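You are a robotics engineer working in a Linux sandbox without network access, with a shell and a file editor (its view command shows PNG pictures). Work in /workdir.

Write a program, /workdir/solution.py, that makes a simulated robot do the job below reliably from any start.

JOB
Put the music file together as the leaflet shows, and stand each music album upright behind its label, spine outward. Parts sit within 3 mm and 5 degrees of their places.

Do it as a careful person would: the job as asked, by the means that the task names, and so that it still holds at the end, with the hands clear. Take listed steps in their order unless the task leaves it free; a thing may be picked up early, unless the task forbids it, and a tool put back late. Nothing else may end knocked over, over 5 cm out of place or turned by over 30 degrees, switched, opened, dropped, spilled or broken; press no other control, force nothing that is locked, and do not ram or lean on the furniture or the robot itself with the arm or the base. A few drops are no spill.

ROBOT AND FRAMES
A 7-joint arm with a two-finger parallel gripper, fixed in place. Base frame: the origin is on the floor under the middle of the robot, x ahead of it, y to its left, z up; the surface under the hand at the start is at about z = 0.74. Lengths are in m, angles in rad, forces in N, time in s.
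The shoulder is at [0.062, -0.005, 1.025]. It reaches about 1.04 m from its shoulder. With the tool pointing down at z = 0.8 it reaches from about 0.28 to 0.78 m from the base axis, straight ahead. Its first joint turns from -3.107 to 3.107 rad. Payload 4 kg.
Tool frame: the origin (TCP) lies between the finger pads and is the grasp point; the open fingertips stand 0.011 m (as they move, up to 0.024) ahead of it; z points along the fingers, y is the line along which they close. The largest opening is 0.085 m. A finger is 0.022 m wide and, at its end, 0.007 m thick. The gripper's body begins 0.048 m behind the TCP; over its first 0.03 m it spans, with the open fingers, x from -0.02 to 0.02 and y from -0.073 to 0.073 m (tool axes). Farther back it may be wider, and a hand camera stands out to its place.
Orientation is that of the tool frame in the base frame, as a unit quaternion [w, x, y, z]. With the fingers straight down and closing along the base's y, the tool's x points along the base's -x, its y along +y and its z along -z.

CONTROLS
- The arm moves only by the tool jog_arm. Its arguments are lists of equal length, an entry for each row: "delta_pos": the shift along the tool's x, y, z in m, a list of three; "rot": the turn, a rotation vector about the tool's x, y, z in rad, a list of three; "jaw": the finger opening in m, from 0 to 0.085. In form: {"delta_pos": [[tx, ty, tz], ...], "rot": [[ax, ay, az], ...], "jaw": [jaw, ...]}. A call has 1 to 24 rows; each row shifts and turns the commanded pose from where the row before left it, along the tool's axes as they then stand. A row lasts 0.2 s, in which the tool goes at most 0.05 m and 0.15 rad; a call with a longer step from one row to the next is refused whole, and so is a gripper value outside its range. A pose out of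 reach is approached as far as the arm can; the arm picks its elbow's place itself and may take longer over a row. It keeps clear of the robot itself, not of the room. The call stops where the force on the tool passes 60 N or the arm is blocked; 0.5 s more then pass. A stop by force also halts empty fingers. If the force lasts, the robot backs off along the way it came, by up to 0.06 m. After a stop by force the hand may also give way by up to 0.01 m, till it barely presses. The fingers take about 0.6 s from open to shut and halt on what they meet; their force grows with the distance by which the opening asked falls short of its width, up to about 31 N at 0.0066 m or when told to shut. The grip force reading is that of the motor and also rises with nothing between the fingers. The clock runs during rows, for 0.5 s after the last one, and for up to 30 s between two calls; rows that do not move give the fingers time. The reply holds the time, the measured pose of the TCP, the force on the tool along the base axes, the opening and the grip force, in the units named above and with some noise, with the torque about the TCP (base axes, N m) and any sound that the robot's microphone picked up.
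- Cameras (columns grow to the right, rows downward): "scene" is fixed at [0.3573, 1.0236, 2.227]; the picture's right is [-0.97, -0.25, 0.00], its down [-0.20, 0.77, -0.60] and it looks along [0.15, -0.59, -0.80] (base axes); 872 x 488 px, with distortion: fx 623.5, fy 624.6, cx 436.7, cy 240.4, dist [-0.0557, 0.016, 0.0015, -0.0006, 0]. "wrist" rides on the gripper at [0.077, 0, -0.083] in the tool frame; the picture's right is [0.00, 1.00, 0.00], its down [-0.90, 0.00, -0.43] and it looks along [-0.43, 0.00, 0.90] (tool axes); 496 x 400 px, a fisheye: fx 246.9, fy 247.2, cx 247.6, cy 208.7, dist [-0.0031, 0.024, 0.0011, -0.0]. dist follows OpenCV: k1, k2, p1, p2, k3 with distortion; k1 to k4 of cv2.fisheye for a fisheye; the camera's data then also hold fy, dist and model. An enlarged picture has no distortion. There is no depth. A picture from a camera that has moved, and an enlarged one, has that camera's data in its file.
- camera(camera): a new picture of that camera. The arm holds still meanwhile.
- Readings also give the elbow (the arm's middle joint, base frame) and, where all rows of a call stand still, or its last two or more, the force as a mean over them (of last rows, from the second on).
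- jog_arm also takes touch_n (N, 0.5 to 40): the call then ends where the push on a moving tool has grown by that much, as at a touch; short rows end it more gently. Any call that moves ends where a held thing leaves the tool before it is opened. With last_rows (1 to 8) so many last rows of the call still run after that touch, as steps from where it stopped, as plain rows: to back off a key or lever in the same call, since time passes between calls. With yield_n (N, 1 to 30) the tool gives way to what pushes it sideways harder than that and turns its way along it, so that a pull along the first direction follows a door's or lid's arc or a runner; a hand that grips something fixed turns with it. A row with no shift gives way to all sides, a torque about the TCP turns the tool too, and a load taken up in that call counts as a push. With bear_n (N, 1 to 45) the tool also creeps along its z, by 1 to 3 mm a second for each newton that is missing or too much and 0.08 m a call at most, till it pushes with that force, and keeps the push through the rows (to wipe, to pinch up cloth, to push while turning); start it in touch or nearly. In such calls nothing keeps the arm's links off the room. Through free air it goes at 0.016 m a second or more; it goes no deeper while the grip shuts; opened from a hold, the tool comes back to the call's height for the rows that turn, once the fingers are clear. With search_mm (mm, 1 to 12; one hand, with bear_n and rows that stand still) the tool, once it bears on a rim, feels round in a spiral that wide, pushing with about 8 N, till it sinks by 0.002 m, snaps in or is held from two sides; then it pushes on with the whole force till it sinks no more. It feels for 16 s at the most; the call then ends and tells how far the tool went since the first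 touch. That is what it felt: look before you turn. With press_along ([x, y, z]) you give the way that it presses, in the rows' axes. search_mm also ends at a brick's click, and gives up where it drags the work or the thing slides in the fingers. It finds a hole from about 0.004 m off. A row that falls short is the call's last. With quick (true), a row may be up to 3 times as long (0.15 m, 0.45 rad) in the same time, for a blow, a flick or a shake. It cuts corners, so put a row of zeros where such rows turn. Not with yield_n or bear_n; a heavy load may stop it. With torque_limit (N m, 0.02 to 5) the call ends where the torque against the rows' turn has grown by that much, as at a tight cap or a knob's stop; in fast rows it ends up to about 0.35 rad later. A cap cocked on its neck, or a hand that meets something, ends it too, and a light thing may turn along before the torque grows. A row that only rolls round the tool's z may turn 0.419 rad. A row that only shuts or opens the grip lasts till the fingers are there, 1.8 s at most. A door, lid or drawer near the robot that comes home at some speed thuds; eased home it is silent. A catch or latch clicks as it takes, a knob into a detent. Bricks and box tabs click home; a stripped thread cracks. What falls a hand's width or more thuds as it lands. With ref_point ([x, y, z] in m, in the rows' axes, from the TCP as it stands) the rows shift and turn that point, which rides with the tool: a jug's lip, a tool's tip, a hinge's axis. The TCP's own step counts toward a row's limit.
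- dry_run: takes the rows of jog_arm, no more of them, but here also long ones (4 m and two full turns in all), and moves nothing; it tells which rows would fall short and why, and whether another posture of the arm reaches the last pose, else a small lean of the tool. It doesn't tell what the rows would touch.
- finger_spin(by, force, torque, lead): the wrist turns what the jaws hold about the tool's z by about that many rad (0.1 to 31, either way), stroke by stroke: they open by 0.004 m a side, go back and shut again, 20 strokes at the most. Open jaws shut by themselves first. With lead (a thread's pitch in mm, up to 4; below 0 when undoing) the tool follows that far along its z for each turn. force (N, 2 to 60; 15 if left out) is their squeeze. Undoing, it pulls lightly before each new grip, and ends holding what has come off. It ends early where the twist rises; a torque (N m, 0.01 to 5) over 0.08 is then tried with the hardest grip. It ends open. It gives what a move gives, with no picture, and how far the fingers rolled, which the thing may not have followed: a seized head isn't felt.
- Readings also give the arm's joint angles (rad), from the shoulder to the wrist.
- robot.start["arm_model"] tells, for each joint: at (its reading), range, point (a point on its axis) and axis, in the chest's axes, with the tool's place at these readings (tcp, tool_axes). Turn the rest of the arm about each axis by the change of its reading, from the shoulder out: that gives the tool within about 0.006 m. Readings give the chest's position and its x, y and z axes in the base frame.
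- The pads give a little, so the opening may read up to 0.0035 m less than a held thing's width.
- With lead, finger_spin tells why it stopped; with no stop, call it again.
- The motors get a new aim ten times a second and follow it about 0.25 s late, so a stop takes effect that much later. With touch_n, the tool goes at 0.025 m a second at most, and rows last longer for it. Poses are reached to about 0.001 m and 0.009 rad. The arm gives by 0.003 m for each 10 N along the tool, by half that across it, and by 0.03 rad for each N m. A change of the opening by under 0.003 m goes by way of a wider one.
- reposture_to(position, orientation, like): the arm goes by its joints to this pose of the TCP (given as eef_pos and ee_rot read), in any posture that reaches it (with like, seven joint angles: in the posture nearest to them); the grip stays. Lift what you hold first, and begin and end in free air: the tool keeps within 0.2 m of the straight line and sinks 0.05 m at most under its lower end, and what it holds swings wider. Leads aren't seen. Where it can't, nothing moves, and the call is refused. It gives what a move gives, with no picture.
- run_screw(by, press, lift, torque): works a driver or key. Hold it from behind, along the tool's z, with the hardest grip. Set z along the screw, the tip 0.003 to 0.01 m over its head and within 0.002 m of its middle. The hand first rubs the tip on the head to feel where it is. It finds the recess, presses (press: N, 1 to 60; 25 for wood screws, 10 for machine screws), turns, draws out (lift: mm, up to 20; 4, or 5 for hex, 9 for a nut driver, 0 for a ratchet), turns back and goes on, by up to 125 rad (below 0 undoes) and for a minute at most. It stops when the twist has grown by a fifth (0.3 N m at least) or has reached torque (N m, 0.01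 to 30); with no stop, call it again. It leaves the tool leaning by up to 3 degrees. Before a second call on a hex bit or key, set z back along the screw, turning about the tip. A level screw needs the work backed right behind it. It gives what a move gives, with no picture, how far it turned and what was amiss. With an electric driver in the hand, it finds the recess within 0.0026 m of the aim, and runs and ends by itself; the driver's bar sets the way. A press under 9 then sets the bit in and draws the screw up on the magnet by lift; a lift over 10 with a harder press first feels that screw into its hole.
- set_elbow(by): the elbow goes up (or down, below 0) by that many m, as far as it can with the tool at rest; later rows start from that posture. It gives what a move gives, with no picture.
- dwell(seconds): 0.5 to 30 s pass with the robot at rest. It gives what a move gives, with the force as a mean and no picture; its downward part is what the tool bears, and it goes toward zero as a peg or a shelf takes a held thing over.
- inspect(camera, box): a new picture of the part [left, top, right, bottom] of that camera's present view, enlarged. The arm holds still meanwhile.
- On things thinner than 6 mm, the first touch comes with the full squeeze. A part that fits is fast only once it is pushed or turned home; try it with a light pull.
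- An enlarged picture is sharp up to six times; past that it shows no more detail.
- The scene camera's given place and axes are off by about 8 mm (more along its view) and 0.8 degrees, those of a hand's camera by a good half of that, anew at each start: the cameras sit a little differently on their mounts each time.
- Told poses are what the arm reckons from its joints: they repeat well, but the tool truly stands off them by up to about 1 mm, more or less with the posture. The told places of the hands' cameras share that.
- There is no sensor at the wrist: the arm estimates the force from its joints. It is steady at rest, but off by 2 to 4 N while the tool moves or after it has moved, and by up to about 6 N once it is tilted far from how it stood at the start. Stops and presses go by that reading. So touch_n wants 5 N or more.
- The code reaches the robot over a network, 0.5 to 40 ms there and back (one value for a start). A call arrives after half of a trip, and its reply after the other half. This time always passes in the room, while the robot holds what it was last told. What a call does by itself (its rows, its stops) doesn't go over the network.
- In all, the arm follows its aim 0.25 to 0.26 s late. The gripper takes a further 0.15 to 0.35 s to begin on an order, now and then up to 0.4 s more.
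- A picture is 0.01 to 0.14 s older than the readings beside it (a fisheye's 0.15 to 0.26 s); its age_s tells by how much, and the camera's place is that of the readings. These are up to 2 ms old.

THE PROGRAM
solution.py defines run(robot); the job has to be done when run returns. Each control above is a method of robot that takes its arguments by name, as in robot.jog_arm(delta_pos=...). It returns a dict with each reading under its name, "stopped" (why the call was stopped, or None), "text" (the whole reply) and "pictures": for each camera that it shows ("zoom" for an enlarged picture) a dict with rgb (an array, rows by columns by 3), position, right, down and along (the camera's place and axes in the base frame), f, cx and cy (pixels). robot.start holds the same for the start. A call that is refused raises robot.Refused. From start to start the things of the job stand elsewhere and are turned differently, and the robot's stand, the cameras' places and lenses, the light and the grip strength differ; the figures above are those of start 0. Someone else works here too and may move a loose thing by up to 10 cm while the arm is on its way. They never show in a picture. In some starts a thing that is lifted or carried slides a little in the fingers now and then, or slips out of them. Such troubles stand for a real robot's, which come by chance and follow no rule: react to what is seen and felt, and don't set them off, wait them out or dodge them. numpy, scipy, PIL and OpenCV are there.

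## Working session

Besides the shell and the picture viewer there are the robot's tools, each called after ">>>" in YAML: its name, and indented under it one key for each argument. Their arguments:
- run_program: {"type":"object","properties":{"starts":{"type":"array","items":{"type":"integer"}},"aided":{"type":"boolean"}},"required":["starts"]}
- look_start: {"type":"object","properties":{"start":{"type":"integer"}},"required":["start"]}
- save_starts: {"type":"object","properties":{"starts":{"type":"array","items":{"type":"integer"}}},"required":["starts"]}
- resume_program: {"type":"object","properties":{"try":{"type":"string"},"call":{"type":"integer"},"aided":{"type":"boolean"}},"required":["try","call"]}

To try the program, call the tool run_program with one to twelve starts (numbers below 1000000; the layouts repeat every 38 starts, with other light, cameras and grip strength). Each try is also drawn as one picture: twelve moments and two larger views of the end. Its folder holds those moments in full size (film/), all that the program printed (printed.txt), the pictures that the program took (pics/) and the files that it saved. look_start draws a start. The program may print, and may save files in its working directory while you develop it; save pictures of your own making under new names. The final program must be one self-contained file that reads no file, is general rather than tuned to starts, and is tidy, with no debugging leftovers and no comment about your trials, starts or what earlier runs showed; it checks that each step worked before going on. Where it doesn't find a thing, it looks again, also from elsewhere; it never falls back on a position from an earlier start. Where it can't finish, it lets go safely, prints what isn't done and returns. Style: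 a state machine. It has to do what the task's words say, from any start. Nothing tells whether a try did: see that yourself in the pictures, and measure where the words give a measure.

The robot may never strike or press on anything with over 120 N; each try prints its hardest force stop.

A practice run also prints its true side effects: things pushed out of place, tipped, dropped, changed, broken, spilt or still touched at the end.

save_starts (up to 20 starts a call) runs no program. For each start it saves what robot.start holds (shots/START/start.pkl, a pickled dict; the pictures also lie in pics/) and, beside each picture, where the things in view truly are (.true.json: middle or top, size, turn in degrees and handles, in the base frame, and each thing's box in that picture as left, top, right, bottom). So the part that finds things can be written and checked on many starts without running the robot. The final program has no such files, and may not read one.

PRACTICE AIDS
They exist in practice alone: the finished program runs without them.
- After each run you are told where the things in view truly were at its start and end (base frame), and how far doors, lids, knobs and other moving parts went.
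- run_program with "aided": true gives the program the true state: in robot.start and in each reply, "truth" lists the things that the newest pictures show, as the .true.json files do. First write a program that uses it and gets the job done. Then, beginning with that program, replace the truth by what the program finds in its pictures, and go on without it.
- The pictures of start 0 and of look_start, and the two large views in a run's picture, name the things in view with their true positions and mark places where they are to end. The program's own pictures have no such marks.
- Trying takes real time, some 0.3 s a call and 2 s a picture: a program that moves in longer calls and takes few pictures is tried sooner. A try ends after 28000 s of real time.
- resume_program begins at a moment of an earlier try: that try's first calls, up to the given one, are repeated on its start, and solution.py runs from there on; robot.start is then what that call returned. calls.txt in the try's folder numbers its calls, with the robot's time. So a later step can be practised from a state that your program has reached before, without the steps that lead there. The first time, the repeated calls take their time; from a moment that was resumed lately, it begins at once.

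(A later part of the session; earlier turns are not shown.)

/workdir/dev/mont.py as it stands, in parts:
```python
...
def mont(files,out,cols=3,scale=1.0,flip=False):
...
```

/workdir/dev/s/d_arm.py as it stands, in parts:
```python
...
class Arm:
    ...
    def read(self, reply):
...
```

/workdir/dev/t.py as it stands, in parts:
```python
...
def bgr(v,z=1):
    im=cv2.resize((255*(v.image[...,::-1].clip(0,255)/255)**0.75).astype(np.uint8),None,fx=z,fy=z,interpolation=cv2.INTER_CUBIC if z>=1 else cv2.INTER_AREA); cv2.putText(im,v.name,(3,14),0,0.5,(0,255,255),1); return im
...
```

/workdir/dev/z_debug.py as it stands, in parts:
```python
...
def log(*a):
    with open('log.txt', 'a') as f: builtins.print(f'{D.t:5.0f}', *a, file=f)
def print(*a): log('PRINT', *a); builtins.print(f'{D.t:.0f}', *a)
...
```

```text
truly, at the end (base frame, m): mirror panel middle [0.723, 0.002, 0.839], turned 91.0 degrees; file divider middle [0.643, -0.048, 0.821], turned -89.0 degrees; file divider middle [0.642, 0.017, 0.821], turned -89.0 degrees; file divider middle [0.642, -0.015, 0.821], turned -89.0 degrees; file label middle [0.555, 0.063, 0.826], turned -89.0 degrees; music album middle [0.641, 0.064, 0.864], turned -89.0 degrees; file label middle [0.555, 0.031, 0.826], turned -89.0 degrees; music album middle [0.641, 0.033, 0.864], turned -89.0 degrees; file label middle [0.556, -0.001, 0.826], turned -89.0 degrees; music album middle [0.642, 0.0, 0.864], turned -89.0 degrees; file label middle [0.557, -0.034, 0.826], turned -89.0 degrees; music album middle [0.642, -0.032, 0.864], turned -89.0 degrees; file label middle [0.556, -0.066, 0.826], turned -89.0 degrees; music album middle [0.623, -0.173, 0.858], turned -90.0 degrees; book block middle [0.656, -0.265, 0.772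], turned -90.0 degrees; music file middle [0.641, 0.0, 0.818], turned -89.0 degrees
136 grasp (copper mirror panel): it has slid too far in the fingers
158 carry (copper mirror panel): test
400 stand_fallen (copper mirror panel): it does not go into its holder
542 stand_fallen (copper mirror panel): it does not go into its holder
684 stand_fallen (copper mirror panel): it does not go into its holder
1126 grasp (green label): it has slid too far in the fingers
1290 carry (yellow album): test
1355 pick_up_board (yellow album): the arm fell short
1591 carry (red album): test
2048 carry (blue album): test
2185 carry (blue album): the file does not show
2188 carry (blue album): the file does not show
2227 carry (blue album): the file does not show
2230 carry (blue album): the file does not show
2232 carry (blue album): the file does not show
2272 carry (blue album): the part left the fingers
2392 carry (blue album): the file does not show
2402 insert (blue album): it does not go all the way down
2490 carry (blue album): the file does not show
2492 carry (blue album): the file does not show
2495 carry (blue album): the file does not show
2534 carry (blue album): the file does not show
2537 carry (blue album): the file does not show
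2539 carry (blue album): the file does not show
2563 Not done: blue album

start 67: the program ran to its end; ended at 802 s after 628 calls; force stops 0; side effects: none; picture: runs/036_start67/film.png
truly, at the start (base frame, m): mirror panel middle [0.685, 0.338, 0.833], turned 0.0 degrees; file divider middle [0.685, 0.298, 0.815], turned -90.0 degrees; file divider middle [0.685, 0.258, 0.815], turned -90.0 degrees; file divider middle [0.685, 0.218, 0.815], turned -90.0 degrees; file divider middle [0.685, 0.178, 0.815], turned -90.0 degrees; file label middle [0.52, 0.212, 0.784], turned -90.0 degrees; music album middle [0.655, -0.265, 0.827], turned -90.0 degrees; file label middle [0.52, 0.356, 0.784], turned -90.0 degrees; music album middle [0.655, -0.357, 0.827], turned -90.0 degrees; file label middle [0.52, 0.164, 0.784], turned -90.0 degrees; music album middle [0.655, -0.219, 0.827], turned -90.0 degrees; file label middle [0.52, 0.308, 0.784], turned -90.0 degrees; music album middle [0.655, -0.311, 0.827], turned -90.0 degrees; file label middle [0.52, 0.26, 0.784], turned -90.0 degrees; music album middle [0.655, -0.173, 0.827], turned -90.0 degrees; book block middle [0.655, -0.265, 0.772], turned -90.0 degrees
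truly, at the end (base frame, m): mirror panel middle [0.722, -0.001, 0.839], turned -90.0 degrees; file divider middle [0.64, 0.015, 0.821], turned -90.0 degrees; file divider middle [0.64, -0.016, 0.821], turned -90.0 degrees; file divider middle [0.641, 0.048, 0.821], turned -90.0 degrees; file divider middle [0.64, -0.048, 0.821], turned -90.0 degrees; file label middle [0.52, 0.212, 0.784], turned -90.0 degrees; music album middle [0.655, -0.265, 0.827], turned -90.0 degrees; file label middle [0.519, 0.401, 0.76], turned 90.0 degrees; music album middle [0.655, -0.357, 0.827], turned -90.0 degrees; file label middle [0.52, 0.164, 0.784], turned -90.0 degrees; music album middle [0.655, -0.219, 0.827], turned -90.0 degrees; file label middle [0.52, 0.308, 0.784], turned -90.0 degrees; music album middle [0.655, -0.311, 0.827], turned -90.0 degrees; file label middle [0.52, 0.26, 0.784], turned -90.0 degrees; music album middle [0.655, -0.173, 0.827], turned -90.0 degrees; label strip middle [0.52, 0.26, 0.757], turned 0.0 degrees
370 grasp (pink divider): it has slid too far in the fingers
443 grasp (yellow label): the part left the fingers
452 locate (yellow label): it is not where it was
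492 pick_up_label (yellow label): the fingers have no room round it
517 pick_up_label (yellow label): the fingers have no room round it
542 pick_up_label (yellow label): the fingers have no room round it
568 pick_up_label (yellow label): the fingers have no room round it
594 pick_up_label (yellow label): the fingers have no room round it
621 pick_up_label (yellow label): the fingers have no room round it
647 pick_up_label (yellow label): the fingers have no room round it
673 pick_up_label (yellow label): the fingers have no room round it
698 pick_up_label (yellow label): the fingers have no room round it
724 pick_up_label (yellow label): the fingers have no room round it
749 pick_up_label (yellow label): the fingers have no room round it
774 pick_up_label (yellow label): the fingers have no room round it
799 pick_up_label (yellow label): the fingers have no room round it
799 Not done: green label, yellow label, purple label, red label, blue label, green album, yellow album, purple album, red album, blue album

start 93: the program crashed; ended at 1575 s after 1047 calls; force stops 0; side effects: score purple was dropped, not set down; score red was dropped, not set down; score green was dropped, not set down; score yellow was dropped, not set down; picture: runs/036_start93/film.png
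truly, at the start (base frame, m): mirror panel middle [0.535, 0.288, 0.833], turned 0.0 degrees; file divider middle [0.535, 0.248, 0.815], turned -90.0 degrees; file divider middle [0.535, 0.208, 0.815], turned -90.0 degrees; file divider middle [0.535, 0.168, 0.815], turned -90.0 degrees; file divider middle [0.535, 0.128, 0.815], turned -90.0 degrees; file label middle [0.37, 0.162, 0.784], turned -90.0 degrees; music album middle [0.505, -0.315, 0.827], turned -90.0 degrees; file label middle [0.37, 0.306, 0.784], turned -90.0 degrees; music album middle [0.505, -0.407, 0.827], turned -90.0 degrees; file label middle [0.37, 0.114, 0.784], turned -90.0 degrees; music album middle [0.505, -0.269, 0.827], turned -90.0 degrees; file label middle [0.37, 0.258, 0.784], turned -90.0 degrees; music album middle [0.505, -0.361, 0.827], turned -90.0 degrees; file label middle [0.37, 0.21, 0.784], turned -90.0 degrees; music album middle [0.505, -0.223, 0.827], turned -90.0 degrees; music file middle [0.524, -0.05, 0.818], turned -90.0 degrees
truly, at the end (base frame, m): mirror panel middle [0.606, -0.05, 0.839], turned -90.0 degrees; file divider middle [0.524, -0.098, 0.821], turned -90.0 degrees; file divider middle [0.524, -0.034, 0.821], turned -90.0 degrees; file divider middle [0.524, -0.066, 0.821], turned -90.0 degrees; file label middle [0.439, 0.014, 0.826], turned -90.0 degrees; music album middle [0.524, 0.014, 0.864], turned -90.0 degrees; file label middle [0.439, -0.018, 0.826], turned -90.0 degrees; music album middle [0.525, -0.019, 0.864], turned -90.0 degrees; file label middle [0.438, -0.05, 0.826], turned -90.0 degrees; music album middle [0.509, -0.374, 0.805], turned -168.0 degrees; file label middle [0.439, -0.082, 0.826], turned -90.0 degrees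; music album middle [0.525, -0.082, 0.864], turned -90.0 degrees; file label middle [0.439, -0.114, 0.826], turned -90.0 degrees; music album middle [0.505, -0.222, 0.827], turned -90.0 degrees; tea towel middle [0.444, -0.685, 0.765], its own corners [[0.357, -0.595, 0.757], [0.42, -0.661, 0.741], [0.52, -0.791, 0.742], [0.391, -0.663, 0.773]], 17% lying open
676 carry (yellow album): test
904 carry (red album): test
1037 check (red album): it does not sit in its place
1072 check (red album): it does not sit in its place
1109 check (red album): it does not sit in its place
1236 carry (green album): test
1312 stand_fallen (green album): the arm fell short
1314 stand_fallen (green album): the arm fell short
1315 stand_fallen (green album): the arm fell short
1317 stand_fallen (green album): the arm fell short
1318 stand_fallen (green album): the arm fell short
1320 stand_fallen (green album): the arm fell short
1322 stand_fallen (green album): the arm fell short
1323 stand_fallen (green album): the arm fell short
1325 stand_fallen (green album): the arm fell short
1326 stand_fallen (green album): the arm fell short
1328 stand_fallen (green album): the arm fell short
1330 stand_fallen (green album): the arm fell short
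1331 stand_fallen (green album): the arm fell short
1489 carry (purple album): test
1550 pick_up_board (purple album): the arm fell short
1557 search_board (purple album): the arm fell short
1558 withdraw (purple album): the arm fell short
1560 withdraw (purple album): the arm fell short
1561 withdraw (purple album): the arm fell short
1562 withdraw (purple album): the arm fell short
1564 withdraw (purple album): the arm fell short
1565 withdraw (purple album): the arm fell short
1567 withdraw (purple album): the arm fell short
1568 withdraw (purple album): the arm fell short
1570 withdraw (purple album): the arm fell short
1571 withdraw (purple album): the arm fell short
1572 withdraw (purple album): the arm fell short
1574 withdraw (purple album): the arm fell short
1574 Not done: purple album, blue album
1576 finish (purple album): the arm fell short
Traceback (most recent call last):
  File "solution.py", line 2109, in run
    for t in D.truth: log('END', t['name'], t['centre'], t['yaw'], t['tilt'])
                                                         ~^^^^^^^
KeyError: 'yaw'
```

```bash
cd /workdir; cat dev/t19.py; python3 dev/t19.py 036 2>&1 | head -60
```

```text
exec(open('/workdir/dev/t11.py').read().split("if __name__")[0])
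for d in sorted(glob.glob(f'runs/{sys.argv[1]}_*')):
    run=d[5:]; out=[]; prev=None
    for t,st,n,sag,cl in held_views(run):
        v=L(run,n); ts,e,tt=true_sag(v); key=(v.kind,v.colour,tuple(v.p['part'][3][:2,3].round(1)))
        if prev and prev[0]==key and abs(ts-prev[1])>2 and st!='STAND_UP' and abs(ts)<70: out.append((t,f'{t}:{st[:3]}:{v.kind.name[:3]}{"S" if v.kind is STANDING else ""}:{ts-prev[1]:+.0f}'))
        if (not prev or prev[0]!=key) and 3<abs(ts)<70: out.append((t,f'{t}:{st[:3]}:{v.kind.name[:3]}:={ts:.0f}'))
        prev=key,ts
    for l in open(f'runs/{run}/log.txt'):
        m=re.match(r' *(\d+) PRINT (\w+) \(\w+ (\w+).*left the fingers',l)
        if m: out.append((int(m[1]),f'{m[1]}:{m[2][:3]}:{m[3][:3]}:OUT'))
    print(run,' '.join(o for _,o in sorted(out)))
036_start41 186:car:div:OUT
036_start46 446:GRA:div:+28 527:CAR:lab:+4 680:gra:lab:OUT
036_start48 185:car:div:OUT 266:sta:div:OUT 407:car:div:OUT
036_start50 
036_start53 1412:GRA:alb:=17
036_start55 879:sta:div:OUT
036_start58 
036_start60 314:car:div:OUT
036_start63 414:GRA:lab:=15 709:GRA:alb:=19 932:sta:alb:OUT
036_start66 130:GRA:mir:+33 902:INS:div:+3 1121:GRA:lab:=15 1484:CAR:albS:+4 1834:CAR:albS:+3 2272:car:alb:OUT
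036_start67 314:CAR:div:+5 365:GRA:div:+30 443:gra:lab:OUT
036_start93 
```

```bash
cd /workdir; cat > dev/ev.sh <<'E'
#!/bin/bash
# events of a run between two times
grep -E "^ *[0-9]+ " runs/$1/log.txt | awk -v a=$2 -v b=$3 '$1>=a && $1<=b' | grep -v -E "REACT|STOP jog_arm stopped in row [0-9]+: the force on the tool changed" | cut -c1-${4:-190} | head -${5:-60}
E
chmod +x dev/ev.sh; dev/ev.sh 036_start41 170 420; dev/ev.sh 036_start48 170 345
```

```text
  170    file v30 scan None fit [0.69] [574.6 100.7 746.2   0.4] err [ 0.6  0.7 -1.3] tyaw -90.0 tilt 0
  170    verify copper mirror panel v30 scan 0.41 fit [0.86, 0.79, 0.66] [-1.1 -0.1 -0.3 -0.   0.2 -0.1] True err [ 0.5 -0.5 -1.1] tyaw 90.0 tilt 0
  170 CHOOSE copper mirror panel [ 0.3  0.3  0.   1.7  0.1  0.8 -0.3] 
  170 LOCATE pink divider [ 0.3  0.3  0.   1.7  0.1  0.8 -0.3] 
  175    measure v31 scan 0.64 fit [0.84] [586.  397.3 752.3  -0.5] err [ 1.  -0.7 -0.2] tyaw -90.0 tilt 1
  176    measure v32 scan 0.61 fit [0.98] [586.2 397.5 752.3  -0.3] err [ 1.2 -0.5 -0.2] tyaw -90.0 tilt 1
  176 GRASP pink divider [ 0.8  0.8  0.   1.2  0.3  0.9 -0.9] 
  180    sag v33 [0.4, 0.36]
  182    sag v34 [-0.0, 0.48]
  182    hold v34 scan None fit [1.0] grip [  5.1   0.1 112.4] err [ 0.9  0.4 -0.6] tyaw -90.0 tilt 0
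  183 CARRY pink divider [ 0.8  0.7  0.   1.3  0.3  0.9 -1. ] 
  186    STOP jog_arm stopped in row 8: the held thing left the tool F [0.5, 1.5, 1.1]
  186 PRINT carry (pink divider): the part left the fingers
  186 WITHDRAW pink divider [ 0.8  0.7  0.   1.2  0.3  1.1 -0.9] 
  188 SEARCH_BOARD pink divider [ 0.8  0.6  0.   1.   0.3  1.2 -0.9] 
  228    board v42 [-27.2 292.9  61.9] rot [38.   0.9  2.9] tilt 38 err [1.2 1.4 3.1] tyaw -89.0 tilt 34 cover 0.27 PICK_UP_BOARD
  228 PICK_UP_BOARD pink divider [ 1.   0.7 -0.   0.7  0.1  1.6  2.2] 
  228    plan 16 tip [-51.6  -0.   71.4] askew 0 z [0.47, 0.56, -0.68] x [0.88, -0.25, 0.4] lean 30
  252    grip 0 -> 4.3 [ 0.5  0.1 -0.5]
  256    picked 4.1 [ 0.8  0.5  0.3  2.2 -2.4  0.5  1.6]
  256 STAND_FALLEN pink divider [ 0.8  0.5  0.3  2.2 -2.4  0.5  1.6] 
  265    place [ 13.8 296.7   6.1] [ 1.   0.6  0.1  1.6  0.6  0.7 -1.3]
  272    hold v42 scan None fit None grip [-63.6  -0.   92.2] err [10.2 -1.5 21.8] tyaw -89.0 tilt 11
  275    hold v42 scan None fit None grip [-63.6  -0.   92.2] err [ 9.2 -1.5 21.8] tyaw -89.0 tilt 11
  278    hold v42 scan None fit None grip [-63.6  -0.   92.2] err [ 9.2 -1.5 22.8] tyaw -89.0 tilt 10
  281    hold v42 scan None fit None grip [-63.6  -0.   92.2] err [ 9.2 -1.5 22.8] tyaw -89.0 tilt 10
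  284    hold v42 scan None fit None grip [-63.6  -0.   92.2] err [ 9.2 -1.5 22.8] tyaw -89.0 tilt 10
  289    feel 51 -1.5 -1.6 -1.7 -1.3 1.2 4.0 BEAR@36 3.2 BEAR@36 2.9 BEAR@36 2.9 BEAR@36 2.7 BEAR@36 2.1 2.8 BEAR@33
  298    hold v42 scan None fit None grip [-63.6  -0.   92.2] err [ 9.2  0.  20.8] tyaw -90.0 tilt 9
  300    hold v42 scan None fit None grip [-63.6  -0.   92.2] err [ 9.2  0.  21.8] tyaw -90.0 tilt 9
  304    hold v42 scan None fit None grip [-63.6  -0.   92.2] err [ 7.2  0.  19.8] tyaw -90.0 tilt 8
  308    hold v42 scan None fit None grip [-63.6  -0.   92.2] err [ 7.2  0.  20.8] tyaw -90.0 tilt 7
  311    hold v42 scan None fit None grip [-63.6  -0.   92.2] err [ 7.2  0.  20.8] tyaw -90.0 tilt 7
  315    feel 51 -2.1 -0.4 -0.4 0.1 -0.0 1.3 3.8 BEAR@33 3.0 BEAR@33 1.9 4.4 BEAR@30 2.0 BEAR@30 2.8 BEAR@30 2.4 BEAR@30
  325    hold v42 scan None fit None grip [-63.6  -0.   92.2] err [ 7.2 -3.  17.8] tyaw -89.0 tilt 7
  328    hold v42 scan None fit None grip [-63.6  -0.   92.2] err [ 7.2 -3.  18.8] tyaw -89.0 tilt 6
  332    hold v42 scan None fit None grip [-63.6  -0.   92.2] err [ 6.2 -3.  17.8] tyaw -89.0 tilt 5
  336    hold v42 scan None fit None grip [-63.6  -0.   92.2] err [ 6.2 -2.  17.8] tyaw -89.0 tilt 5
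  340    hold v42 scan None fit None grip [-63.6  -0.   92.2] err [ 5.2 -2.  15.8] tyaw -89.0 tilt 4
  344    feel 51 -1.2 -0.7 -0.5 -0.3 -0.5 -1.0 -0.3 2.6 4.7 BEAR@27 3.3 BEAR@27 1.8 5.0 BEAR@24 3.2 BEAR@24 1.0 4.7 BEAR@21 3.2 BEAR@21
  348    hold v42 scan None fit None grip [-63.6  -0.   92.2] err [ 5.2  0.  15.8] tyaw -90.0 tilt 3
  360    hold v42 scan None fit None grip [-63.6  -0.   92.2] err [ 4.2  1.  13.8] tyaw -90.0 tilt 3
  363    hold v42 scan None fit None grip [-63.6  -0.   92.2] err [ 4.2  1.  14.8] tyaw -90.0 tilt 3
  368    hold v42 scan None fit None grip [-63.6  -0.   92.2] err [ 4.2  1.  12.8] tyaw -90.0 tilt 2
  371    hold v42 scan None fit None grip [-63.6  -0.   92.2] err [ 4.2  1.  13.8] tyaw -90.0 tilt 1
  375    feel 51 -1.2 0.9 3.5 BEAR@45 -1.4 -0.3 1.9 -1.8 -0.6 -0.6 -0.7 -0.2 2.3 4.4 BEAR@18 3.8 BEAR@18 2.3 5.2 BEAR@15 2.9 BEAR@15 2.6
  377    lower 18.1 F [-1.3 -0.7  0.6]
  377    hold v42 scan None fit None grip [-63.6  -0.   92.2] err [ 3.8  1.  16.9] tyaw -90.0 tilt 1
  383    hold v42 scan None fit None grip [-63.6  -0.   92.2] err [ 4.2  1.  15.8] tyaw -90.0 tilt 1
  385    hold v42 scan None fit None grip [-63.6  -0.   92.2] err [ 4.2  1.  15.8] tyaw -90.0 tilt 1
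  389    hold v42 scan None fit None grip [-63.6  -0.   92.2] err [ 4.2  1.  13.8] tyaw -90.0 tilt 1
  393    hold v42 scan None fit None grip [-63.6  -0.   92.2] err [ 4.2  1.  13.8] tyaw -90.0 tilt 1
  396    hold v42 scan None fit None grip [-63.6  -0.   92.2] err [ 4.2  1.  13.8] tyaw -90.0 tilt 1
  400    feel 51 -1.6 -0.8 -0.3 2.5 BEAR@42 3.0 BEAR@42 2.2 4.1 BEAR@39 5.6 BEAR@39 4.8 BEAR@39 5.6 BEAR@39
  400 PRINT stand_fallen (pink divider): it does not go into its holder
  400 STAND_FALLEN pink divider [ 1.   0.7  0.1  1.6  0.6  0.6 -1.3] 
  404    place [ 13.8 296.7   6.1] [ 1.   0.6  0.1  1.5  0.5  0.7 -1.3]
  411    hold v42 scan None fit None grip [-63.6  -0.   92.2] err [ 4.2  0.5 12.8] tyaw -90.0 tilt 0
  414    hold v42 scan None fit None grip [-63.6  -0.   92.2] err [ 4.2 -0.5 12.8] tyaw -90.0 tilt 0
  418    hold v42 scan None fit None grip [-63.6  -0.   92.2] err [ 3.2 -0.5  9.8] tyaw -90.0 tilt 0
  171    measure v31 scan 0.7 fit [0.96] [635.5 298.  753.   -0.5] err [ 0.5 -0.   0.5] tyaw -90.0 tilt 1
  172    measure v32 scan 0.59 fit [0.96] [636.4 297.8 753.   -0.4] err [ 1.4 -0.2  0.5] tyaw -90.0 tilt 1
  172 GRASP pink divider [ 0.6  0.7  0.   1.3  0.2  0.8 -0.7] 
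  176    sag v33 [4.8, 0.36]
  178    sag v34 [0.15, 0.4]
  178    hold v34 scan None fit [1.0] grip [  6.7   0.  112.4] err [-0.3 -0.2  0.1] tyaw -90.0 tilt 0
  180 CARRY pink divider [ 0.7  0.7  0.1  1.4  0.2  0.8 -0.8] 
  185    SOUND heard: thud
  185    STOP jog_arm stopped in row 11: the held thing left the tool F [0.6, -0.4, -0.4]
  185 PRINT carry (pink divider): the part left the fingers
  185 WITHDRAW pink divider [ 0.1  0.3  0.   1.5  0.   0.9 -0. ] 
  186 SEARCH_BOARD pink divider [ 0.1  0.3  0.   1.5  0.   0.9 -0. ] 
  225    board v42 [-26.6  92.6  67.3] rot [8.9 1.  0.1] tilt 9 err [0.1 0.4 5.5] tyaw -90.0 tilt 8 cover 0.212 PICK_UP_BOARD
  225 PICK_UP_BOARD pink divider [ 0.4  0.3 -0.   1.4  0.1  1.3  2.7] 
  225    plan 20 tip [  0.5  -1.9 105.6] askew 12 z [-0.02, -0.05, -1.0] x [1.0, 0.01, -0.02] lean 0
  256    grip 0 -> 9.5 [-0.2  1.3 -0. ]
  259    picked 8.7 [ 0.2  0.7  0.   1.2  0.   1.3 -0.2]
  259 STAND_FALLEN pink divider [ 0.2  0.7  0.   1.2  0.   1.3 -0.2] 
  265 PRINT stand_fallen (pink divider): the arm fell short
  265 STAND_FALLEN pink divider [ 0.5  0.9  0.   0.6  0.   1.6 -0.5] 
  266    STOP jog_arm stopped in row 3: the held thing left the tool F [-0.6, -0.7, -4.5]
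  266 PRINT stand_fallen (pink divider): the part left the fingers
  266 WITHDRAW pink divider [ 0.5  0.9  0.   0.5 -0.   1.7 -0.5] 
  267    grip 14 -> 14.4 [ 0.4 -0.8 -2.2]
  268 SEARCH_BOARD pink divider [ 0.5  1.   0.   0.3 -0.   1.9 -0.5] 
  283 PRINT search_board (pink divider): it does not show on the mat
  283 SURVEY pink divider [-0.1  0.4  0.   1.2 -0.   1.4  0.1] 
  300    scores v56 [0.15]
  300       pink divider (array([ 13. , 257.4,   5.8,  -0.9]), 'err [-1.2 -1.5  0.5] tyaw -90.0 tilt 1')
  300       pink divider (array([ 12.7, 216.9,   5.8,  -0.9]), 'err [-0.3 -2.   0.5] tyaw -90.0 tilt 1')
  300       pink divider None
  300       pink divider (array([ 12.4, 177.9,   5.8,  -0.9]), 'err [-0.4  2.   0.5] tyaw -90.0 tilt 3')
  300       green label (array([-151.9,  211.6,    5.8,   83.6]), 'err [ 1.2 -0.1  0. ] tyaw -90.0 tilt 0')
  300       yellow label (array([-151.8,  356.7,    5.8,   89.6]), 'err [0.6 0.9 0. ] tyaw -90.0 tilt 0')
  300       purple label (array([-154.2,  164.7,    5.8,   89.6]), 'err [-0.9  0.9  0. ] tyaw -90.0 tilt 0')
  300       red label (array([-152.2,  308.7,    5.8,   89.6]), 'err [0.5 0.9 0. ] tyaw -90.0 tilt 0')
  300       blue label (array([-152.5,  260.7,    5.8,   89.6]), 'err [0.3 0.9 0. ] tyaw -90.0 tilt 0')
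  300       green album (array([ -22.4, -265.8,    5.8,   -0.9]), 'err [-1.9  0.   0. ] tyaw -90.0 tilt 90')
  300       yellow album (array([ -20.1, -357.3,    5.8,   -0.9]), 'err [0.8 0.5 0. ] tyaw -90.0 tilt 90')
  300       purple album (array([ -19.1, -219.3,    5.8,   -0.9]), 'err [1.2 0.5 0. ] tyaw -90.0 tilt 90')
  300       red album (array([ -19.7, -310.8,    5.8,   -0.9]), 'err [1. 1. 0.] tyaw -90.0 tilt 90')
  300       blue album (array([ -20.2, -174.3,    5.8,   -0.9]), 'err [-0.2 -0.5  0. ] tyaw -90.0 tilt 90')
  300 CHOOSE pink divider [-0.6  0.6  0.   0.9 -0.1  1.6  0.6] 
  300 LOCATE pink divider [-0.6  0.6  0.   0.9 -0.1  1.6  0.6] 
  310 PRINT locate (pink divider): it is not where it was
  310 SURVEY pink divider [ 0.5  0.6  0.   1.3  0.2  1.  -0.6] 
  329    scores v67 [0.17, 0.17]
  329       pink divider None
  329       pink divider (array([ 12.7, 216.9,   5.8,  -0.9]), 'err [-0.3  1.   0.5] tyaw -90.0 tilt 3')
  329       pink divider None
  329       pink divider (array([ 12.4, 177.9,   5.8,  -0.9]), 'err [-0.4  2.   0.5] tyaw -90.0 tilt 3')
  329       green label (array([-151.9,  211.6,    5.8,   83.6]), 'err [ 1.2 -0.1  0. ] tyaw -90.0 tilt 0')
  329       yellow label (array([-151.8,  356.7,    5.8,   89.6]), 'err [0.6 0.9 0. ] tyaw -90.0 tilt 0')
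  329       purple label (array([-154.2,  164.7,    5.8,   89.6]), 'err [-0.9  0.9  0. ] tyaw -90.0 tilt 0')
  329       red label (array([-152.2,  308.7,    5.8,   89.6]), 'err [0.5 0.9 0. ] tyaw -90.0 tilt 0')
  329       blue label (array([-152.5,  260.7,    5.8,   89.6]), 'err [0.3 0.9 0. ] tyaw -90.0 tilt 0')
  329       green album (array([ -22.4, -265.8,    5.8,   -0.9]), 'err [-1.9  0.   0. ] tyaw -90.0 tilt 90')
  329       yellow album (array([ -20.1, -357.3,    5.8,   -0.9]), 'err [0.8 0.5 0. ] tyaw -90.0 tilt 90')
  329       purple album (array([ -19.1, -219.3,    5.8,   -0.9]), 'err [1.2 0.5 0. ] tyaw -90.0 tilt 90')
  329       red album (array([ -19.7, -310.8,    5.8,   -0.9]), 'err [1. 1. 0.] tyaw -90.0 tilt 90')
```

```bash
cd /workdir; cat > dev/t31.py <<'E'
import re,sys,glob
for f in sorted(glob.glob('/workdir/runs/036_*/log.txt')):
    L=open(f).read().split('\n'); seen=None; state=''; plan=''
    for i,l in enumerate(L):
        m=re.match(r' *(\d+) ([A-Z_]{4,}) .*?(\[.*\])',l)
        if m and m[2] not in('PRINT',): state=m[2]+m[3]
        if '  plan' in l: plan=l[l.index('z ['):]
        if 'REFUSED' in l: state+=' REF('+l.split('reposture_to')[-1][:22]+')'
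        if 'SHORT' in l:
            t=int(l.split()[0]); nxt=next(x for x in L[i:] if re.match(r' *\d+ [A-Z_]{4,} .*\[',x) and 'PRINT' not in x)
            if not seen or t-seen>8: print(f[-15:-8],t,state,'->',nxt[nxt.index('['):].split(']')[0]+']',L[i+1][8:],L[i+2][7:],'|',plan)
            seen=t
E
python3 dev/t31.py
```

```text
start53 914 PICK_UP_BOARD[-0.   0.  -0.2  1.8  0.   1.2  2.9] REF( it found no way there) -> [-1.3 -0.1 -2.5  2.5  1.5  1.6 -0.9]  [0.382, 0.0677, 1.1895]  [0.65, 0.53, 0.423, 0.343] | z [0.91, -0.39, 0.09] x [0.4, 0.9, -0.19] lean 75
start53 992 PICK_UP_BOARD[ 0.3 -0.1  0.1  1.9  0.   1.2  2.9] REF( it found no way there) -> [ 0.7  0.6 -0.7  2.5  1.2  2.   1.6]  [0.3791, 0.0246, 1.1183]  [-0.295, 0.315, -0.587, 0.685] | z [0.78, -0.61, 0.12] x [-0.62, -0.78, 0.1] lean 60
start63 935 WITHDRAW[-0.2  0.3  0.   0.9  0.   1.9  0.2] -> [-0.2  0.4  0.   0.7 -0.   2.1  0.2]  [0.4734, -0.0991, 1.2595]  [0.005, 1.0, -0.008, 0.004] | z [0.01, -0.01, -1.0] x [1.0, -0.02, 0.01] lean 0
start66 1355 PICK_UP_BOARD[-0.2  0.2 -0.   1.5 -0.   1.3 -3. ] -> [-1.5 -1.1 -1.5  2.5 -0.6 -0.4  1.1]  [0.4714, -0.0169, 1.1221]  [0.67, 0.579, 0.358, 0.296] | z [0.82, -0.56, 0.07] x [0.57, 0.81, -0.13] lean 60
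start93 1311 STAND_FALLEN[-0.8  0.6 -0.   1.2 -0.3  1.6  0.8] -> [-1.7  0.4 -1.1  1.2 -0.   2.   0.6]  [0.2557, -0.2286, 1.1932]  [-0.23, 0.973, 0.0, 0.005] | z [0.0, 0.44, -0.9] x [1.0, -0.0, 0.0] lean 0
start93 1548 PICK_UP_BOARD[-0.7  0.3  0.1  1.5 -0.1  1.3 -2.4] REF( it found no way there) -> [-1.6  1.5 -1.   0.7 -0.   1.7  0.3]  [0.2957, -0.4889, 1.1065]  [-0.501, 0.764, -0.354, 0.203] | z [0.65, 0.65, -0.4] x [0.7, -0.71, -0.01] lean 45Traceback (most recent call last):
  File "/workdir/dev/t31.py", line 10, in <module>
    t=int(l.split()[0]); nxt=next(x for x in L[i:] if re.match(r' *\d+ [A-Z_]{4,} .*\[',x) and 'PRINT' not in x)
                             ~~~~^^^^^^^^^^^^^^^^^^^^^^^^^^^^^^^^^^^^^^^^^^^^^^^^^^^^^^^^^^^^^^^^^^^^^^^^^^^^^^^
StopIteration
```

```bash
cd /workdir; sed -i "s/nxt=next(x for x in L\[i:\] if \(.*\) and 'PRINT' not in x)/nxt=next((x for x in L[i:] if \1 and 'PRINT' not in x),'[]')/" dev/t31.py; python3 dev/t31.py | tail -n +7; for n in 41 48 58; do grep -m2 -B3 "fell short" runs/036_start$n/log.txt | cut -c1-160; done; grep -E "fell short|fall" runs/036_start58/calls.txt | head -3; sed -n 1,3p runs/036_start58/calls.txt | cut -c1-200
```

```text
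 1134    grip 0 -> 9.1 [-0.3  3.7  2. ]
 1137    picked 8.9 [ 0.5  0.5  0.   1.7  0.2  0.8 -0.6]
 1137 STAND_FALLEN pink divider [ 0.5  0.5  0.   1.7  0.2  0.8 -0.6] 
 1143 PRINT stand_fallen (pink divider): the arm fell short
 1143    REACT v54 scan None fit None -> STAND_FALLEN
 1143 STAND_FALLEN pink divider [ 0.8  0.7  0.   1.   0.2  1.2 -0.8] 
 1149 PRINT stand_fallen (pink divider): the arm fell short
  256    grip 0 -> 9.5 [-0.2  1.3 -0. ]
  259    picked 8.7 [ 0.2  0.7  0.   1.2  0.   1.3 -0.2]
  259 STAND_FALLEN pink divider [ 0.2  0.7  0.   1.2  0.   1.3 -0.2] 
  265 PRINT stand_fallen (pink divider): the arm fell short
--
  874 PICK_UP_BOARD pink divider [ 0.5  0.6 -0.   1.   0.1  1.5  2.6] 
  874    plan 28 tip [-44.1  -5.8  78.5] askew 24 z [0.81, -0.48, -0.33] x [-0.47, -0.87, 0.1] lean 30
  912    grip 0 -> 0.0 [-3.3  5.5  4.1]
  914 PRINT pick_up_board (pink divider): the arm fell short
  154 PICK_UP_BOARD copper mirror panel [-0.2  0.5  0.   1.  -0.   1.5  0.2] v30 scan 0.4 fit [0.87, 0.6, 0.62, 0.69, 0.68, 0.74, 0.71, 0.71, 0.69, 0.66, 0.63, 
  154    plan 16 tip [ -0.2  -0.  132.5] askew 0 z [0.22, 0.29, -0.93] x [0.98, -0.1, 0.19] lean 15
  177    grip 0 -> 17.6 [-3.1 -6.6 10. ]
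  179 PRINT pick_up_board (copper mirror panel): the arm fell short
  179    REACT v30 scan None fit None -> WITHDRAW
  179 WITHDRAW copper mirror panel [ 0.3  0.6 -0.   1.5 -0.3  0.7 -0.2] 
  180    grip 20 -> 20.0 [-1.  -0.8  0.7]
  182 PRINT withdraw (copper mirror panel): the arm fell short
1 8.0 s reposture_to
2 9.1 s jog_arm
3 9.2 s camera
```

```bash
cd /workdir; dev/ev.sh 036_start46 665 706; dev/ev.sh 036_start67 430 495;  dev/ev.sh 036_start53 1160 1180 200; dev/ev.sh 036_start66 2160 2230 160
```

```text
  665    file v118 scan None fit [0.75] [573.5  -0.4 746.3  -0.1] err [-0.5 -0.4 -1.2] tyaw -90.0 tilt 0
  665    verify green label v118 scan 0.19 fit [0.94, 0.94, 0.53] [-0.2 -0.4  0.4  0.  -0.1 -0.9] True err [-0.  -0.6 -0.3] tyaw -91.0 tilt 0
  665 CHOOSE green label [ 0.5 -0.1  0.2  2.3  0.2  0.5 -0.5] 
  665 LOCATE purple label [ 0.5 -0.1  0.2  2.3  0.2  0.5 -0.5] 
  673    measure v119 scan 0.79 fit [1.0] [419.3 163.3 752.6  89. ] err [-0.7 -0.7 -0.4] tyaw -90.0 tilt 0
  675    measure v120 scan 0.42 fit [1.0] [419.  163.3 752.6  90. ] err [-1.  -0.7 -0.4] tyaw -90.0 tilt 0
  675 GRASP purple label [ 0.4  0.5 -0.   2.   0.   0.7  1.1] 
  680 PRINT grasp (purple label): the part left the fingers
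  680 WITHDRAW purple label [ 0.4  0.5 -0.1  2.   0.   0.7  1.1] 
  683 LOCATE purple label [ 0.4  0.4 -0.1  1.9  0.   0.8  1.1] 
  687    measure v121 scan 0.39 fit [0.82] [418.3 185.3 752.6  90.2] err [ -0.7 -21.7  18.6] tyaw -23.0 tilt 90
  689    measure v122 scan 0.31 fit [0.91] [418.3 185.2 752.6  89.6] err [ -0.7 -21.8  18.6] tyaw -23.0 tilt 90
  689 GRASP purple label [ 0.4  0.5 -0.   1.9  0.   0.7  1.1] 
  693 PRINT grasp (purple label): the fingers have not closed on it
  693 WITHDRAW purple label [ 0.4  0.6 -0.   2.   0.   0.6  1.1] 
  696 LOCATE purple label [ 0.4  0.5 -0.1  1.9  0.   0.8  1.1] 
  700    measure v123 scan 0.52 fit [0.91] [418.6 190.7 752.6  91. ] err [ -0.4 -16.3  18.6] tyaw -23.0 tilt 90
  702    measure v124 scan 0.31 fit [0.93] [418.1 187.3 752.6  89.7] err [ -0.9 -19.7  18.6] tyaw -23.0 tilt 90
  702 GRASP purple label [ 0.5  0.5 -0.   1.9  0.   0.7  1.1] 
  705 PRINT grasp (purple label): the fingers have not closed on it
  705 WITHDRAW purple label [ 0.5  0.6 -0.   2.   0.   0.6  1.1] 
  435    measure v77 scan 0.86 fit [1.0] [520.7 355.5 754.4  89.8] err [ 0.7 -0.5  1.4] tyaw -90.0 tilt 0
  437    measure v78 scan 0.4 fit [1.0] [520.9 356.2 754.4  90.3] err [0.9 0.2 1.4] tyaw -90.0 tilt 0
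  437 GRASP yellow label [ 0.6  0.8 -0.   1.3  0.   1.1  0.9] 
  443    STOP jog_arm stopped in row 5: the held thing left the tool F [-0.5, -1.2, -0.7]
  443 PRINT grasp (yellow label): the part left the fingers
  443 WITHDRAW yellow label [ 0.6  0.8 -0.   1.3  0.   1.   0.9] 
  446 LOCATE yellow label [ 0.6  0.8 -0.   1.2  0.   1.2  0.9] 
  450    measure v79 scan 0.35 fit [0.75] [520.6 378.  754.4  89.7] err [  1.6 -23.   25.4] tyaw 90.0 tilt 105
  452 PRINT locate (yellow label): it is not where it was
  452 SEARCH_LABEL yellow label [ 0.7  0.8 -0.   1.2  0.   1.1  0.9] 
  460    rack v81 scan 0.85 fit [1.0] [ 44.6 254.7   0.   -1.2]
  478    spot v84 [517.8 383.4 760.4] 0.26
  492    outline v87 [520.3 401.1 760.8] 0.54
  492    fallen top [-0.03, 0.97, -0.25] tilt 105 x [-0.03, 0.25, 0.97] err [1.3 0.1 0.8] tyaw 90.0 tilt 105
  492 PICK_UP_LABEL yellow label [0.7 0.5 0.  1.6 0.1 1.  2.4] 
  492 PRINT pick_up_label (yellow label): the fingers have no room round it
  492 WITHDRAW yellow label [0.7 0.5 0.  1.6 0.1 1.  2.4] 
  493    grip 84.8 -> 84.8 [-0.7 -0.1 -1.8]
  495 SEARCH_LABEL yellow label [ 0.7  0.4 -0.   1.5  0.1  1.2  2.4] 
 1162    measure v181 scan 0.37 fit [0.68] [ 584.7 -214.2  752.7   -0.1] err [29.7  0.8 -0.3] tyaw -90.0 tilt 90
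 1163    measure v182 scan 0.26 fit [0.41] [ 584.7 -214.3  752.7   -0.2] err [29.7  0.7 -0.3] tyaw -90.0 tilt 90
 1163 GRASP green album [-0.4  0.7 -0.   1.2  0.   1.2  0.4] 
 1170    sag v183 [3.82, 0.07]
 1170    hold v183 scan None fit None grip [ -0.2  -0.  134.2] err [29.9 -0.3 -0.5] tyaw -90.0 tilt 90
 1176    lower -0.1 F [ 0.8 -1.5 -0.9]
 1177 PRINT grasp (green album): it does not show in the fingers as it should
 1177 WITHDRAW green album [-0.4  0.7 -0.   1.3  0.   1.1  0.4] 
 1179 LOCATE green album [-0.4  0.7 -0.   1.2  0.   1.3  0.4] 
 2161    lower -0.9 F [-2.  -1.2 -2.8]
 2163    grip 36 -> 36.5 [-1.9 -1.6 -1.9]
 2163 WITHDRAW blue album [-0.7  0.4 -0.2  2.2 -2.   0.3  2.4] 
 2164    grip 36.5 -> 36.5 [-2.4 -2.  -2. ]
 2166 LOCATE blue album [-0.8  0.1 -0.2  2.1 -1.1  0.4  1.6] 
 2172    measure v221 scan 0.92 fit [1.0] [ 625.3 -172.5  752.2   -0.1] err [ 0.3  0.5 -0.8] tyaw -90.0 tilt 0
 2173    measure v222 scan 0.7 fit [1.0] [ 625.2 -172.5  752.2   -0.1] err [ 0.2  0.5 -0.8] tyaw -90.0 tilt 0
 2173 GRASP blue album [-0.4  0.5  0.   1.4 -0.2  0.9  0.4] 
 2180    sag v223 [0.75, 0.57]
 2180    hold v223 scan None fit [1.0] grip [ -0.3   0.1 201.8] err [ 0.2  0.4 -0.6] tyaw -90.0 tilt 0
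 2180 CARRY blue album [-0.4  0.5  0.   1.4 -0.2  0.9  0.4] 
 2185 PRINT carry (blue album): the file does not show
 2185 CARRY blue album [-0.2  0.3  0.   1.1 -0.1  1.4  0.2] 
 2188 PRINT carry (blue album): the file does not show
 2188 PUT_BACK blue album [-0.2  0.3  0.   1.1 -0.1  1.4  0.2] 
 2191    sag v228 [0.0, 0.47]
 2191    hold v228 scan None fit [1.0] grip [ -0.3   0.1 201.8] err [ 1.2 -0.5 -0.9] tyaw -90.0 tilt 0
 2203    feel 58 -4.0 -4.5 -4.9 -4.5 -4.3 -4.3 -4.8 -6.0 -4.5
 2208    lower -0.8 F [-1.  -2.8 -4. ]
 2209 WITHDRAW blue album [-0.4  0.5  0.   1.5 -0.2  0.8  0.5] 
 2211 LOCATE blue album [-0.4  0.5  0.   1.4 -0.2  0.9  0.4] 
 2214    measure v229 scan 0.93 fit [0.98] [ 624.8 -171.3  752.2   -0.1] err [ 0.8  0.7 -0.8] tyaw -90.0 tilt 0
 2216    measure v230 scan 0.7 fit [1.0] [ 624.6 -171.2  752.2   -0.1] err [ 0.6  0.8 -0.8] tyaw -90.0 tilt 0
 2216 GRASP blue album [-0.4  0.5  0.   1.4 -0.2  0.9  0.4] 
 2222    sag v231 [0.0, 0.6]
 2222    hold v231 scan None fit [1.0] grip [ -0.8  -0.1 200.6] err [ 0.1 -0.1  0.5] tyaw -90.0 tilt 0
 2222 CARRY blue album [-0.4  0.5  0.   1.4 -0.2  0.9  0.4] 
 2227 PRINT carry (blue album): the file does not show
 2227 CARRY blue album [-0.2  0.3  0.   1.1 -0.1  1.4  0.2] 
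 2230 PRINT carry (blue album): the file does not show
 2230 CARRY blue album [-0.2  0.3  0.   1.1 -0.1  1.4  0.2] 
```

```bash
cd /workdir; for n in 55 60 50 48; do echo == $n; grep -E "TESTDROP|  board|  plan|grip 0|PRINT" runs/036_start$n/log.txt | cut -c1-150 | sed 's/; the commanded.*//; s/the force on the tool changed by as much.*/touch/' | head -$([ $n = 55 ] && echo 24 || echo 14); done
```

```text
== 55
  182    TESTDROP ('z', 128.5878593440083) [-31.  319.3 136.1]
  186 PRINT carry (pink divider): test
  226    board v42 [-19.1 291.2  62.6] rot [38.1  0.2  3.3] tilt 38 err [-0.4 -1.9  4.8] tyaw -89.0 tilt 34 cover 0.245 PICK_UP_BOARD
  226    plan 16 tip [-65.4   0.   63. ] askew 0 z [0.24, 0.61, -0.76] x [0.97, -0.11, 0.22] lean 15
  250    grip 0 -> 4.4 [1.5 1.4 2.9]
  358    TESTDROP ('y', 53.90103544609684) [-28.9  48.4 182. ]
  361 PRINT carry (pink divider): test
  416    board v64 [-20.4 -24.4  75.1] rot [ 67.7  38.4 -13.5] tilt 78 err [ 0.3 -2.7 -1.2] tyaw -142.0 tilt 77 cover 0.53 PICK_UP_BOARD
  416    plan 16 tip [-66.3   0.   78.5] askew 0 z [0.67, 0.39, -0.63] x [0.54, -0.84, 0.05] lean 75
  444    grip 0 -> 4.1 [1.3 2.1 3. ]
  620    TESTDROP ('y', 60.99390148053645) [-29.3  45.8 182. ]
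  623 PRINT carry (pink divider): test
  678    board v86 [ 2.7 63.  96.7] rot [ -4.6 -10.2  -7.3] tilt 11 err [ 0.6 14.3 22.7] tyaw -90.0 tilt 0 cover 0.059 PICK_UP_BOARD
  678    plan 16 tip [  0.5   0.  112.4] askew 0 z [0.17, -0.09, -0.98] x [0.98, -0.12, 0.18] lean 0
  705    grip 0 -> 0.0 [ 0.3  1.  -0.6]
  706 PRINT pick_up_board (pink divider): the fingers have not closed on it
  763    board v94 [  9.   68.2 101.8] rot [ 1.9  0.5 -2.7] tilt 2 err [ 7.  19.5 27.7] tyaw -90.0 tilt 0 cover 0.053 PICK_UP_BOARD
  763    plan 16 tip [  0.5   0.  105.4] askew 0 z [-0.01, 0.03, -1.0] x [1.0, -0.05, -0.01] lean 0
  791    grip 0 -> 0.0 [-0.1 -0.5  1.7]
  792 PRINT pick_up_board (pink divider): the fingers have not closed on it
  850    board v102 [ 2.4 68.  89. ] rot [-5.3 -4.5 -3.1] tilt 7 err [ 0.3 19.3 14.9] tyaw -90.0 tilt 0 cover 0.06 PICK_UP_BOARD
  850    plan 21 tip [-26.    2.3 107. ] askew 24 z [0.54, 0.3, -0.79] x [0.82, -0.0, 0.57] lean 30
  874    grip 0 -> 5.4 [-0.1  5.1  2.1]
  879 PRINT stand_fallen (pink divider): the part left the fingers
== 60
  314 PRINT carry (pink divider): the part left the fingers
  354    board v64 [  6.6 268.5  57.1] rot [-42.7   0.9  -2.1] tilt 43 err [1.2 1.2 0.9] tyaw -90.0 tilt 38 cover 0.474 PICK_UP_BOARD
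  354    plan 16 tip [-7.1  0.  94.4] askew 0 z [0.48, -0.61, -0.64] x [0.88, 0.3, 0.37] lean 30
  383    grip 0 -> 4.0 [ 0.2 -1.6  1.8]
  435    TESTDROP ('y', 49.42466205781575) [-25.  49. 182.]
  438 PRINT carry (pink divider): test
  495    board v76 [-35.2  25.5 138.1] rot [  8.1 -41.9  17.7] tilt 43 err [-18.4  24.2  30. ] tyaw -98.0 tilt 53 cover 0.087 PICK_UP_BOARD
  495    plan 16 tip [-9.5  0.  93.1] askew 0 z [0.63, 0.23, -0.74] x [0.7, 0.23, 0.68] lean 0
  517 PRINT pick_up_board (pink divider): stopped in row 4: touch
  580    board v84 [-20.1  17.4  84.1] rot [  95.   -39.9 -101.5] tilt 85 err [ -3.2  15.1 -24.1] tyaw -98.0 tilt 54 cover 0.11 PICK_UP_BOARD
  580    plan 16 tip [-31.1  -0.   95.9] askew 0 z [0.85, -0.34, -0.41] x [-0.53, -0.65, -0.55] lean 30
  605    grip 0 -> 0.0 [ 3.6 -3.2  0.9]
  606 PRINT pick_up_board (pink divider): the fingers have not closed on it
  670    board v92 [-16.9  11.1 102.7] rot [ 104.7  -49.5 -107.2] tilt 92 err [-0.1  8.8 -5.5] tyaw -98.0 tilt 54 cover 0.118 PICK_UP_BOARD
== 50
  140 PRINT grasp (copper mirror panel): it does not show in the fingers as it should
  155    TESTDROP ('y', 320.81935287761) [  3.9 316.4  56.9]
  157 PRINT carry (copper mirror panel): test
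  211    board v38 [ 11.1 387.4  70.7] rot [26.1  2.5 -3. ] tilt 26 err [-2.2 -5.4 50.9] tyaw 0.0 tilt 108 cover 0.108 PICK_UP_BOARD
  211    plan 16 tip [ -0.2   0.  132.5] askew 0 z [0.23, 0.42, -0.88] x [0.97, -0.16, 0.18] lean 15
  237    grip 0 -> 0.0 [ 1.1  2.6 -0.3]
  238 PRINT pick_up_board (copper mirror panel): the fingers have not closed on it
  295    board v46 [  30.1 -157.1  478.8] rot [-27.5 -73.5 134.4] tilt 59 err [  16. -550.  459.] tyaw 0.0 tilt 108 cover 122.858 PICK_UP_BOARD
  295    plan 16 tip [ -2.9  -0.  133.1] askew 0 z [0.69, 0.55, -0.47] x [-0.7, 0.68, -0.23] lean 15
  327    grip 0 -> 0.0 [ 1.5  2.3 -0.4]
  328 PRINT pick_up_board (copper mirror panel): the fingers have not closed on it
  386    board v54 [  5.3 390.   72.2] rot [24.4 -5.  -7.1] tilt 25 err [-8.  -2.8 52.4] tyaw 0.0 tilt 108 cover 0.099 PICK_UP_BOARD
  386    plan 16 tip [-20.7  -0.  131.9] askew 0 z [0.36, 0.36, -0.86] x [0.93, -0.24, 0.29] lean 15
  412    grip 0 -> 0.0 [3.4 2.6 0.5]
== 48
  185 PRINT carry (pink divider): the part left the fingers
  225    board v42 [-26.6  92.6  67.3] rot [8.9 1.  0.1] tilt 9 err [0.1 0.4 5.5] tyaw -90.0 tilt 8 cover 0.212 PICK_UP_BOARD
  225    plan 20 tip [  0.5  -1.9 105.6] askew 12 z [-0.02, -0.05, -1.0] x [1.0, 0.01, -0.02] lean 0
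  256    grip 0 -> 9.5 [-0.2  1.3 -0. ]
  265 PRINT stand_fallen (pink divider): the arm fell short
  266 PRINT stand_fallen (pink divider): the part left the fingers
  283 PRINT search_board (pink divider): it does not show on the mat
  310 PRINT locate (pink divider): it is not where it was
  340 PRINT locate (pink divider): stopped in row 4: the held thing left the tool
  358 PRINT carry (pink divider): the file does not show
  360 PRINT carry (pink divider): the file does not show
  407 PRINT carry (pink divider): the part left the fingers
  448    board v91 [ -7.3 255.1  86.8] rot [-78.4   4.9  -2.2] tilt 79 err [-21.4  -7.   19. ] tyaw -90.0 tilt 3 cover 0.492 PICK_UP_BOARD
  448    plan 16 tip [  2.8   0.  101.1] askew 0 z [0.65, -0.74, -0.17] x [0.76, 0.64, 0.11] lean 45
```

```bash
cd /workdir; python3 - <<'E'
exec(open('/workdir/dev/t.py').read())
ims=[bgr(L('036_start66',n),1) for n in (224,225)]+[bgr(L('036_start67',86),1),bgr(L('036_start48',41),1)]
mont(ims,'pics/a.png',4)
E
```

```text
(no output)
```

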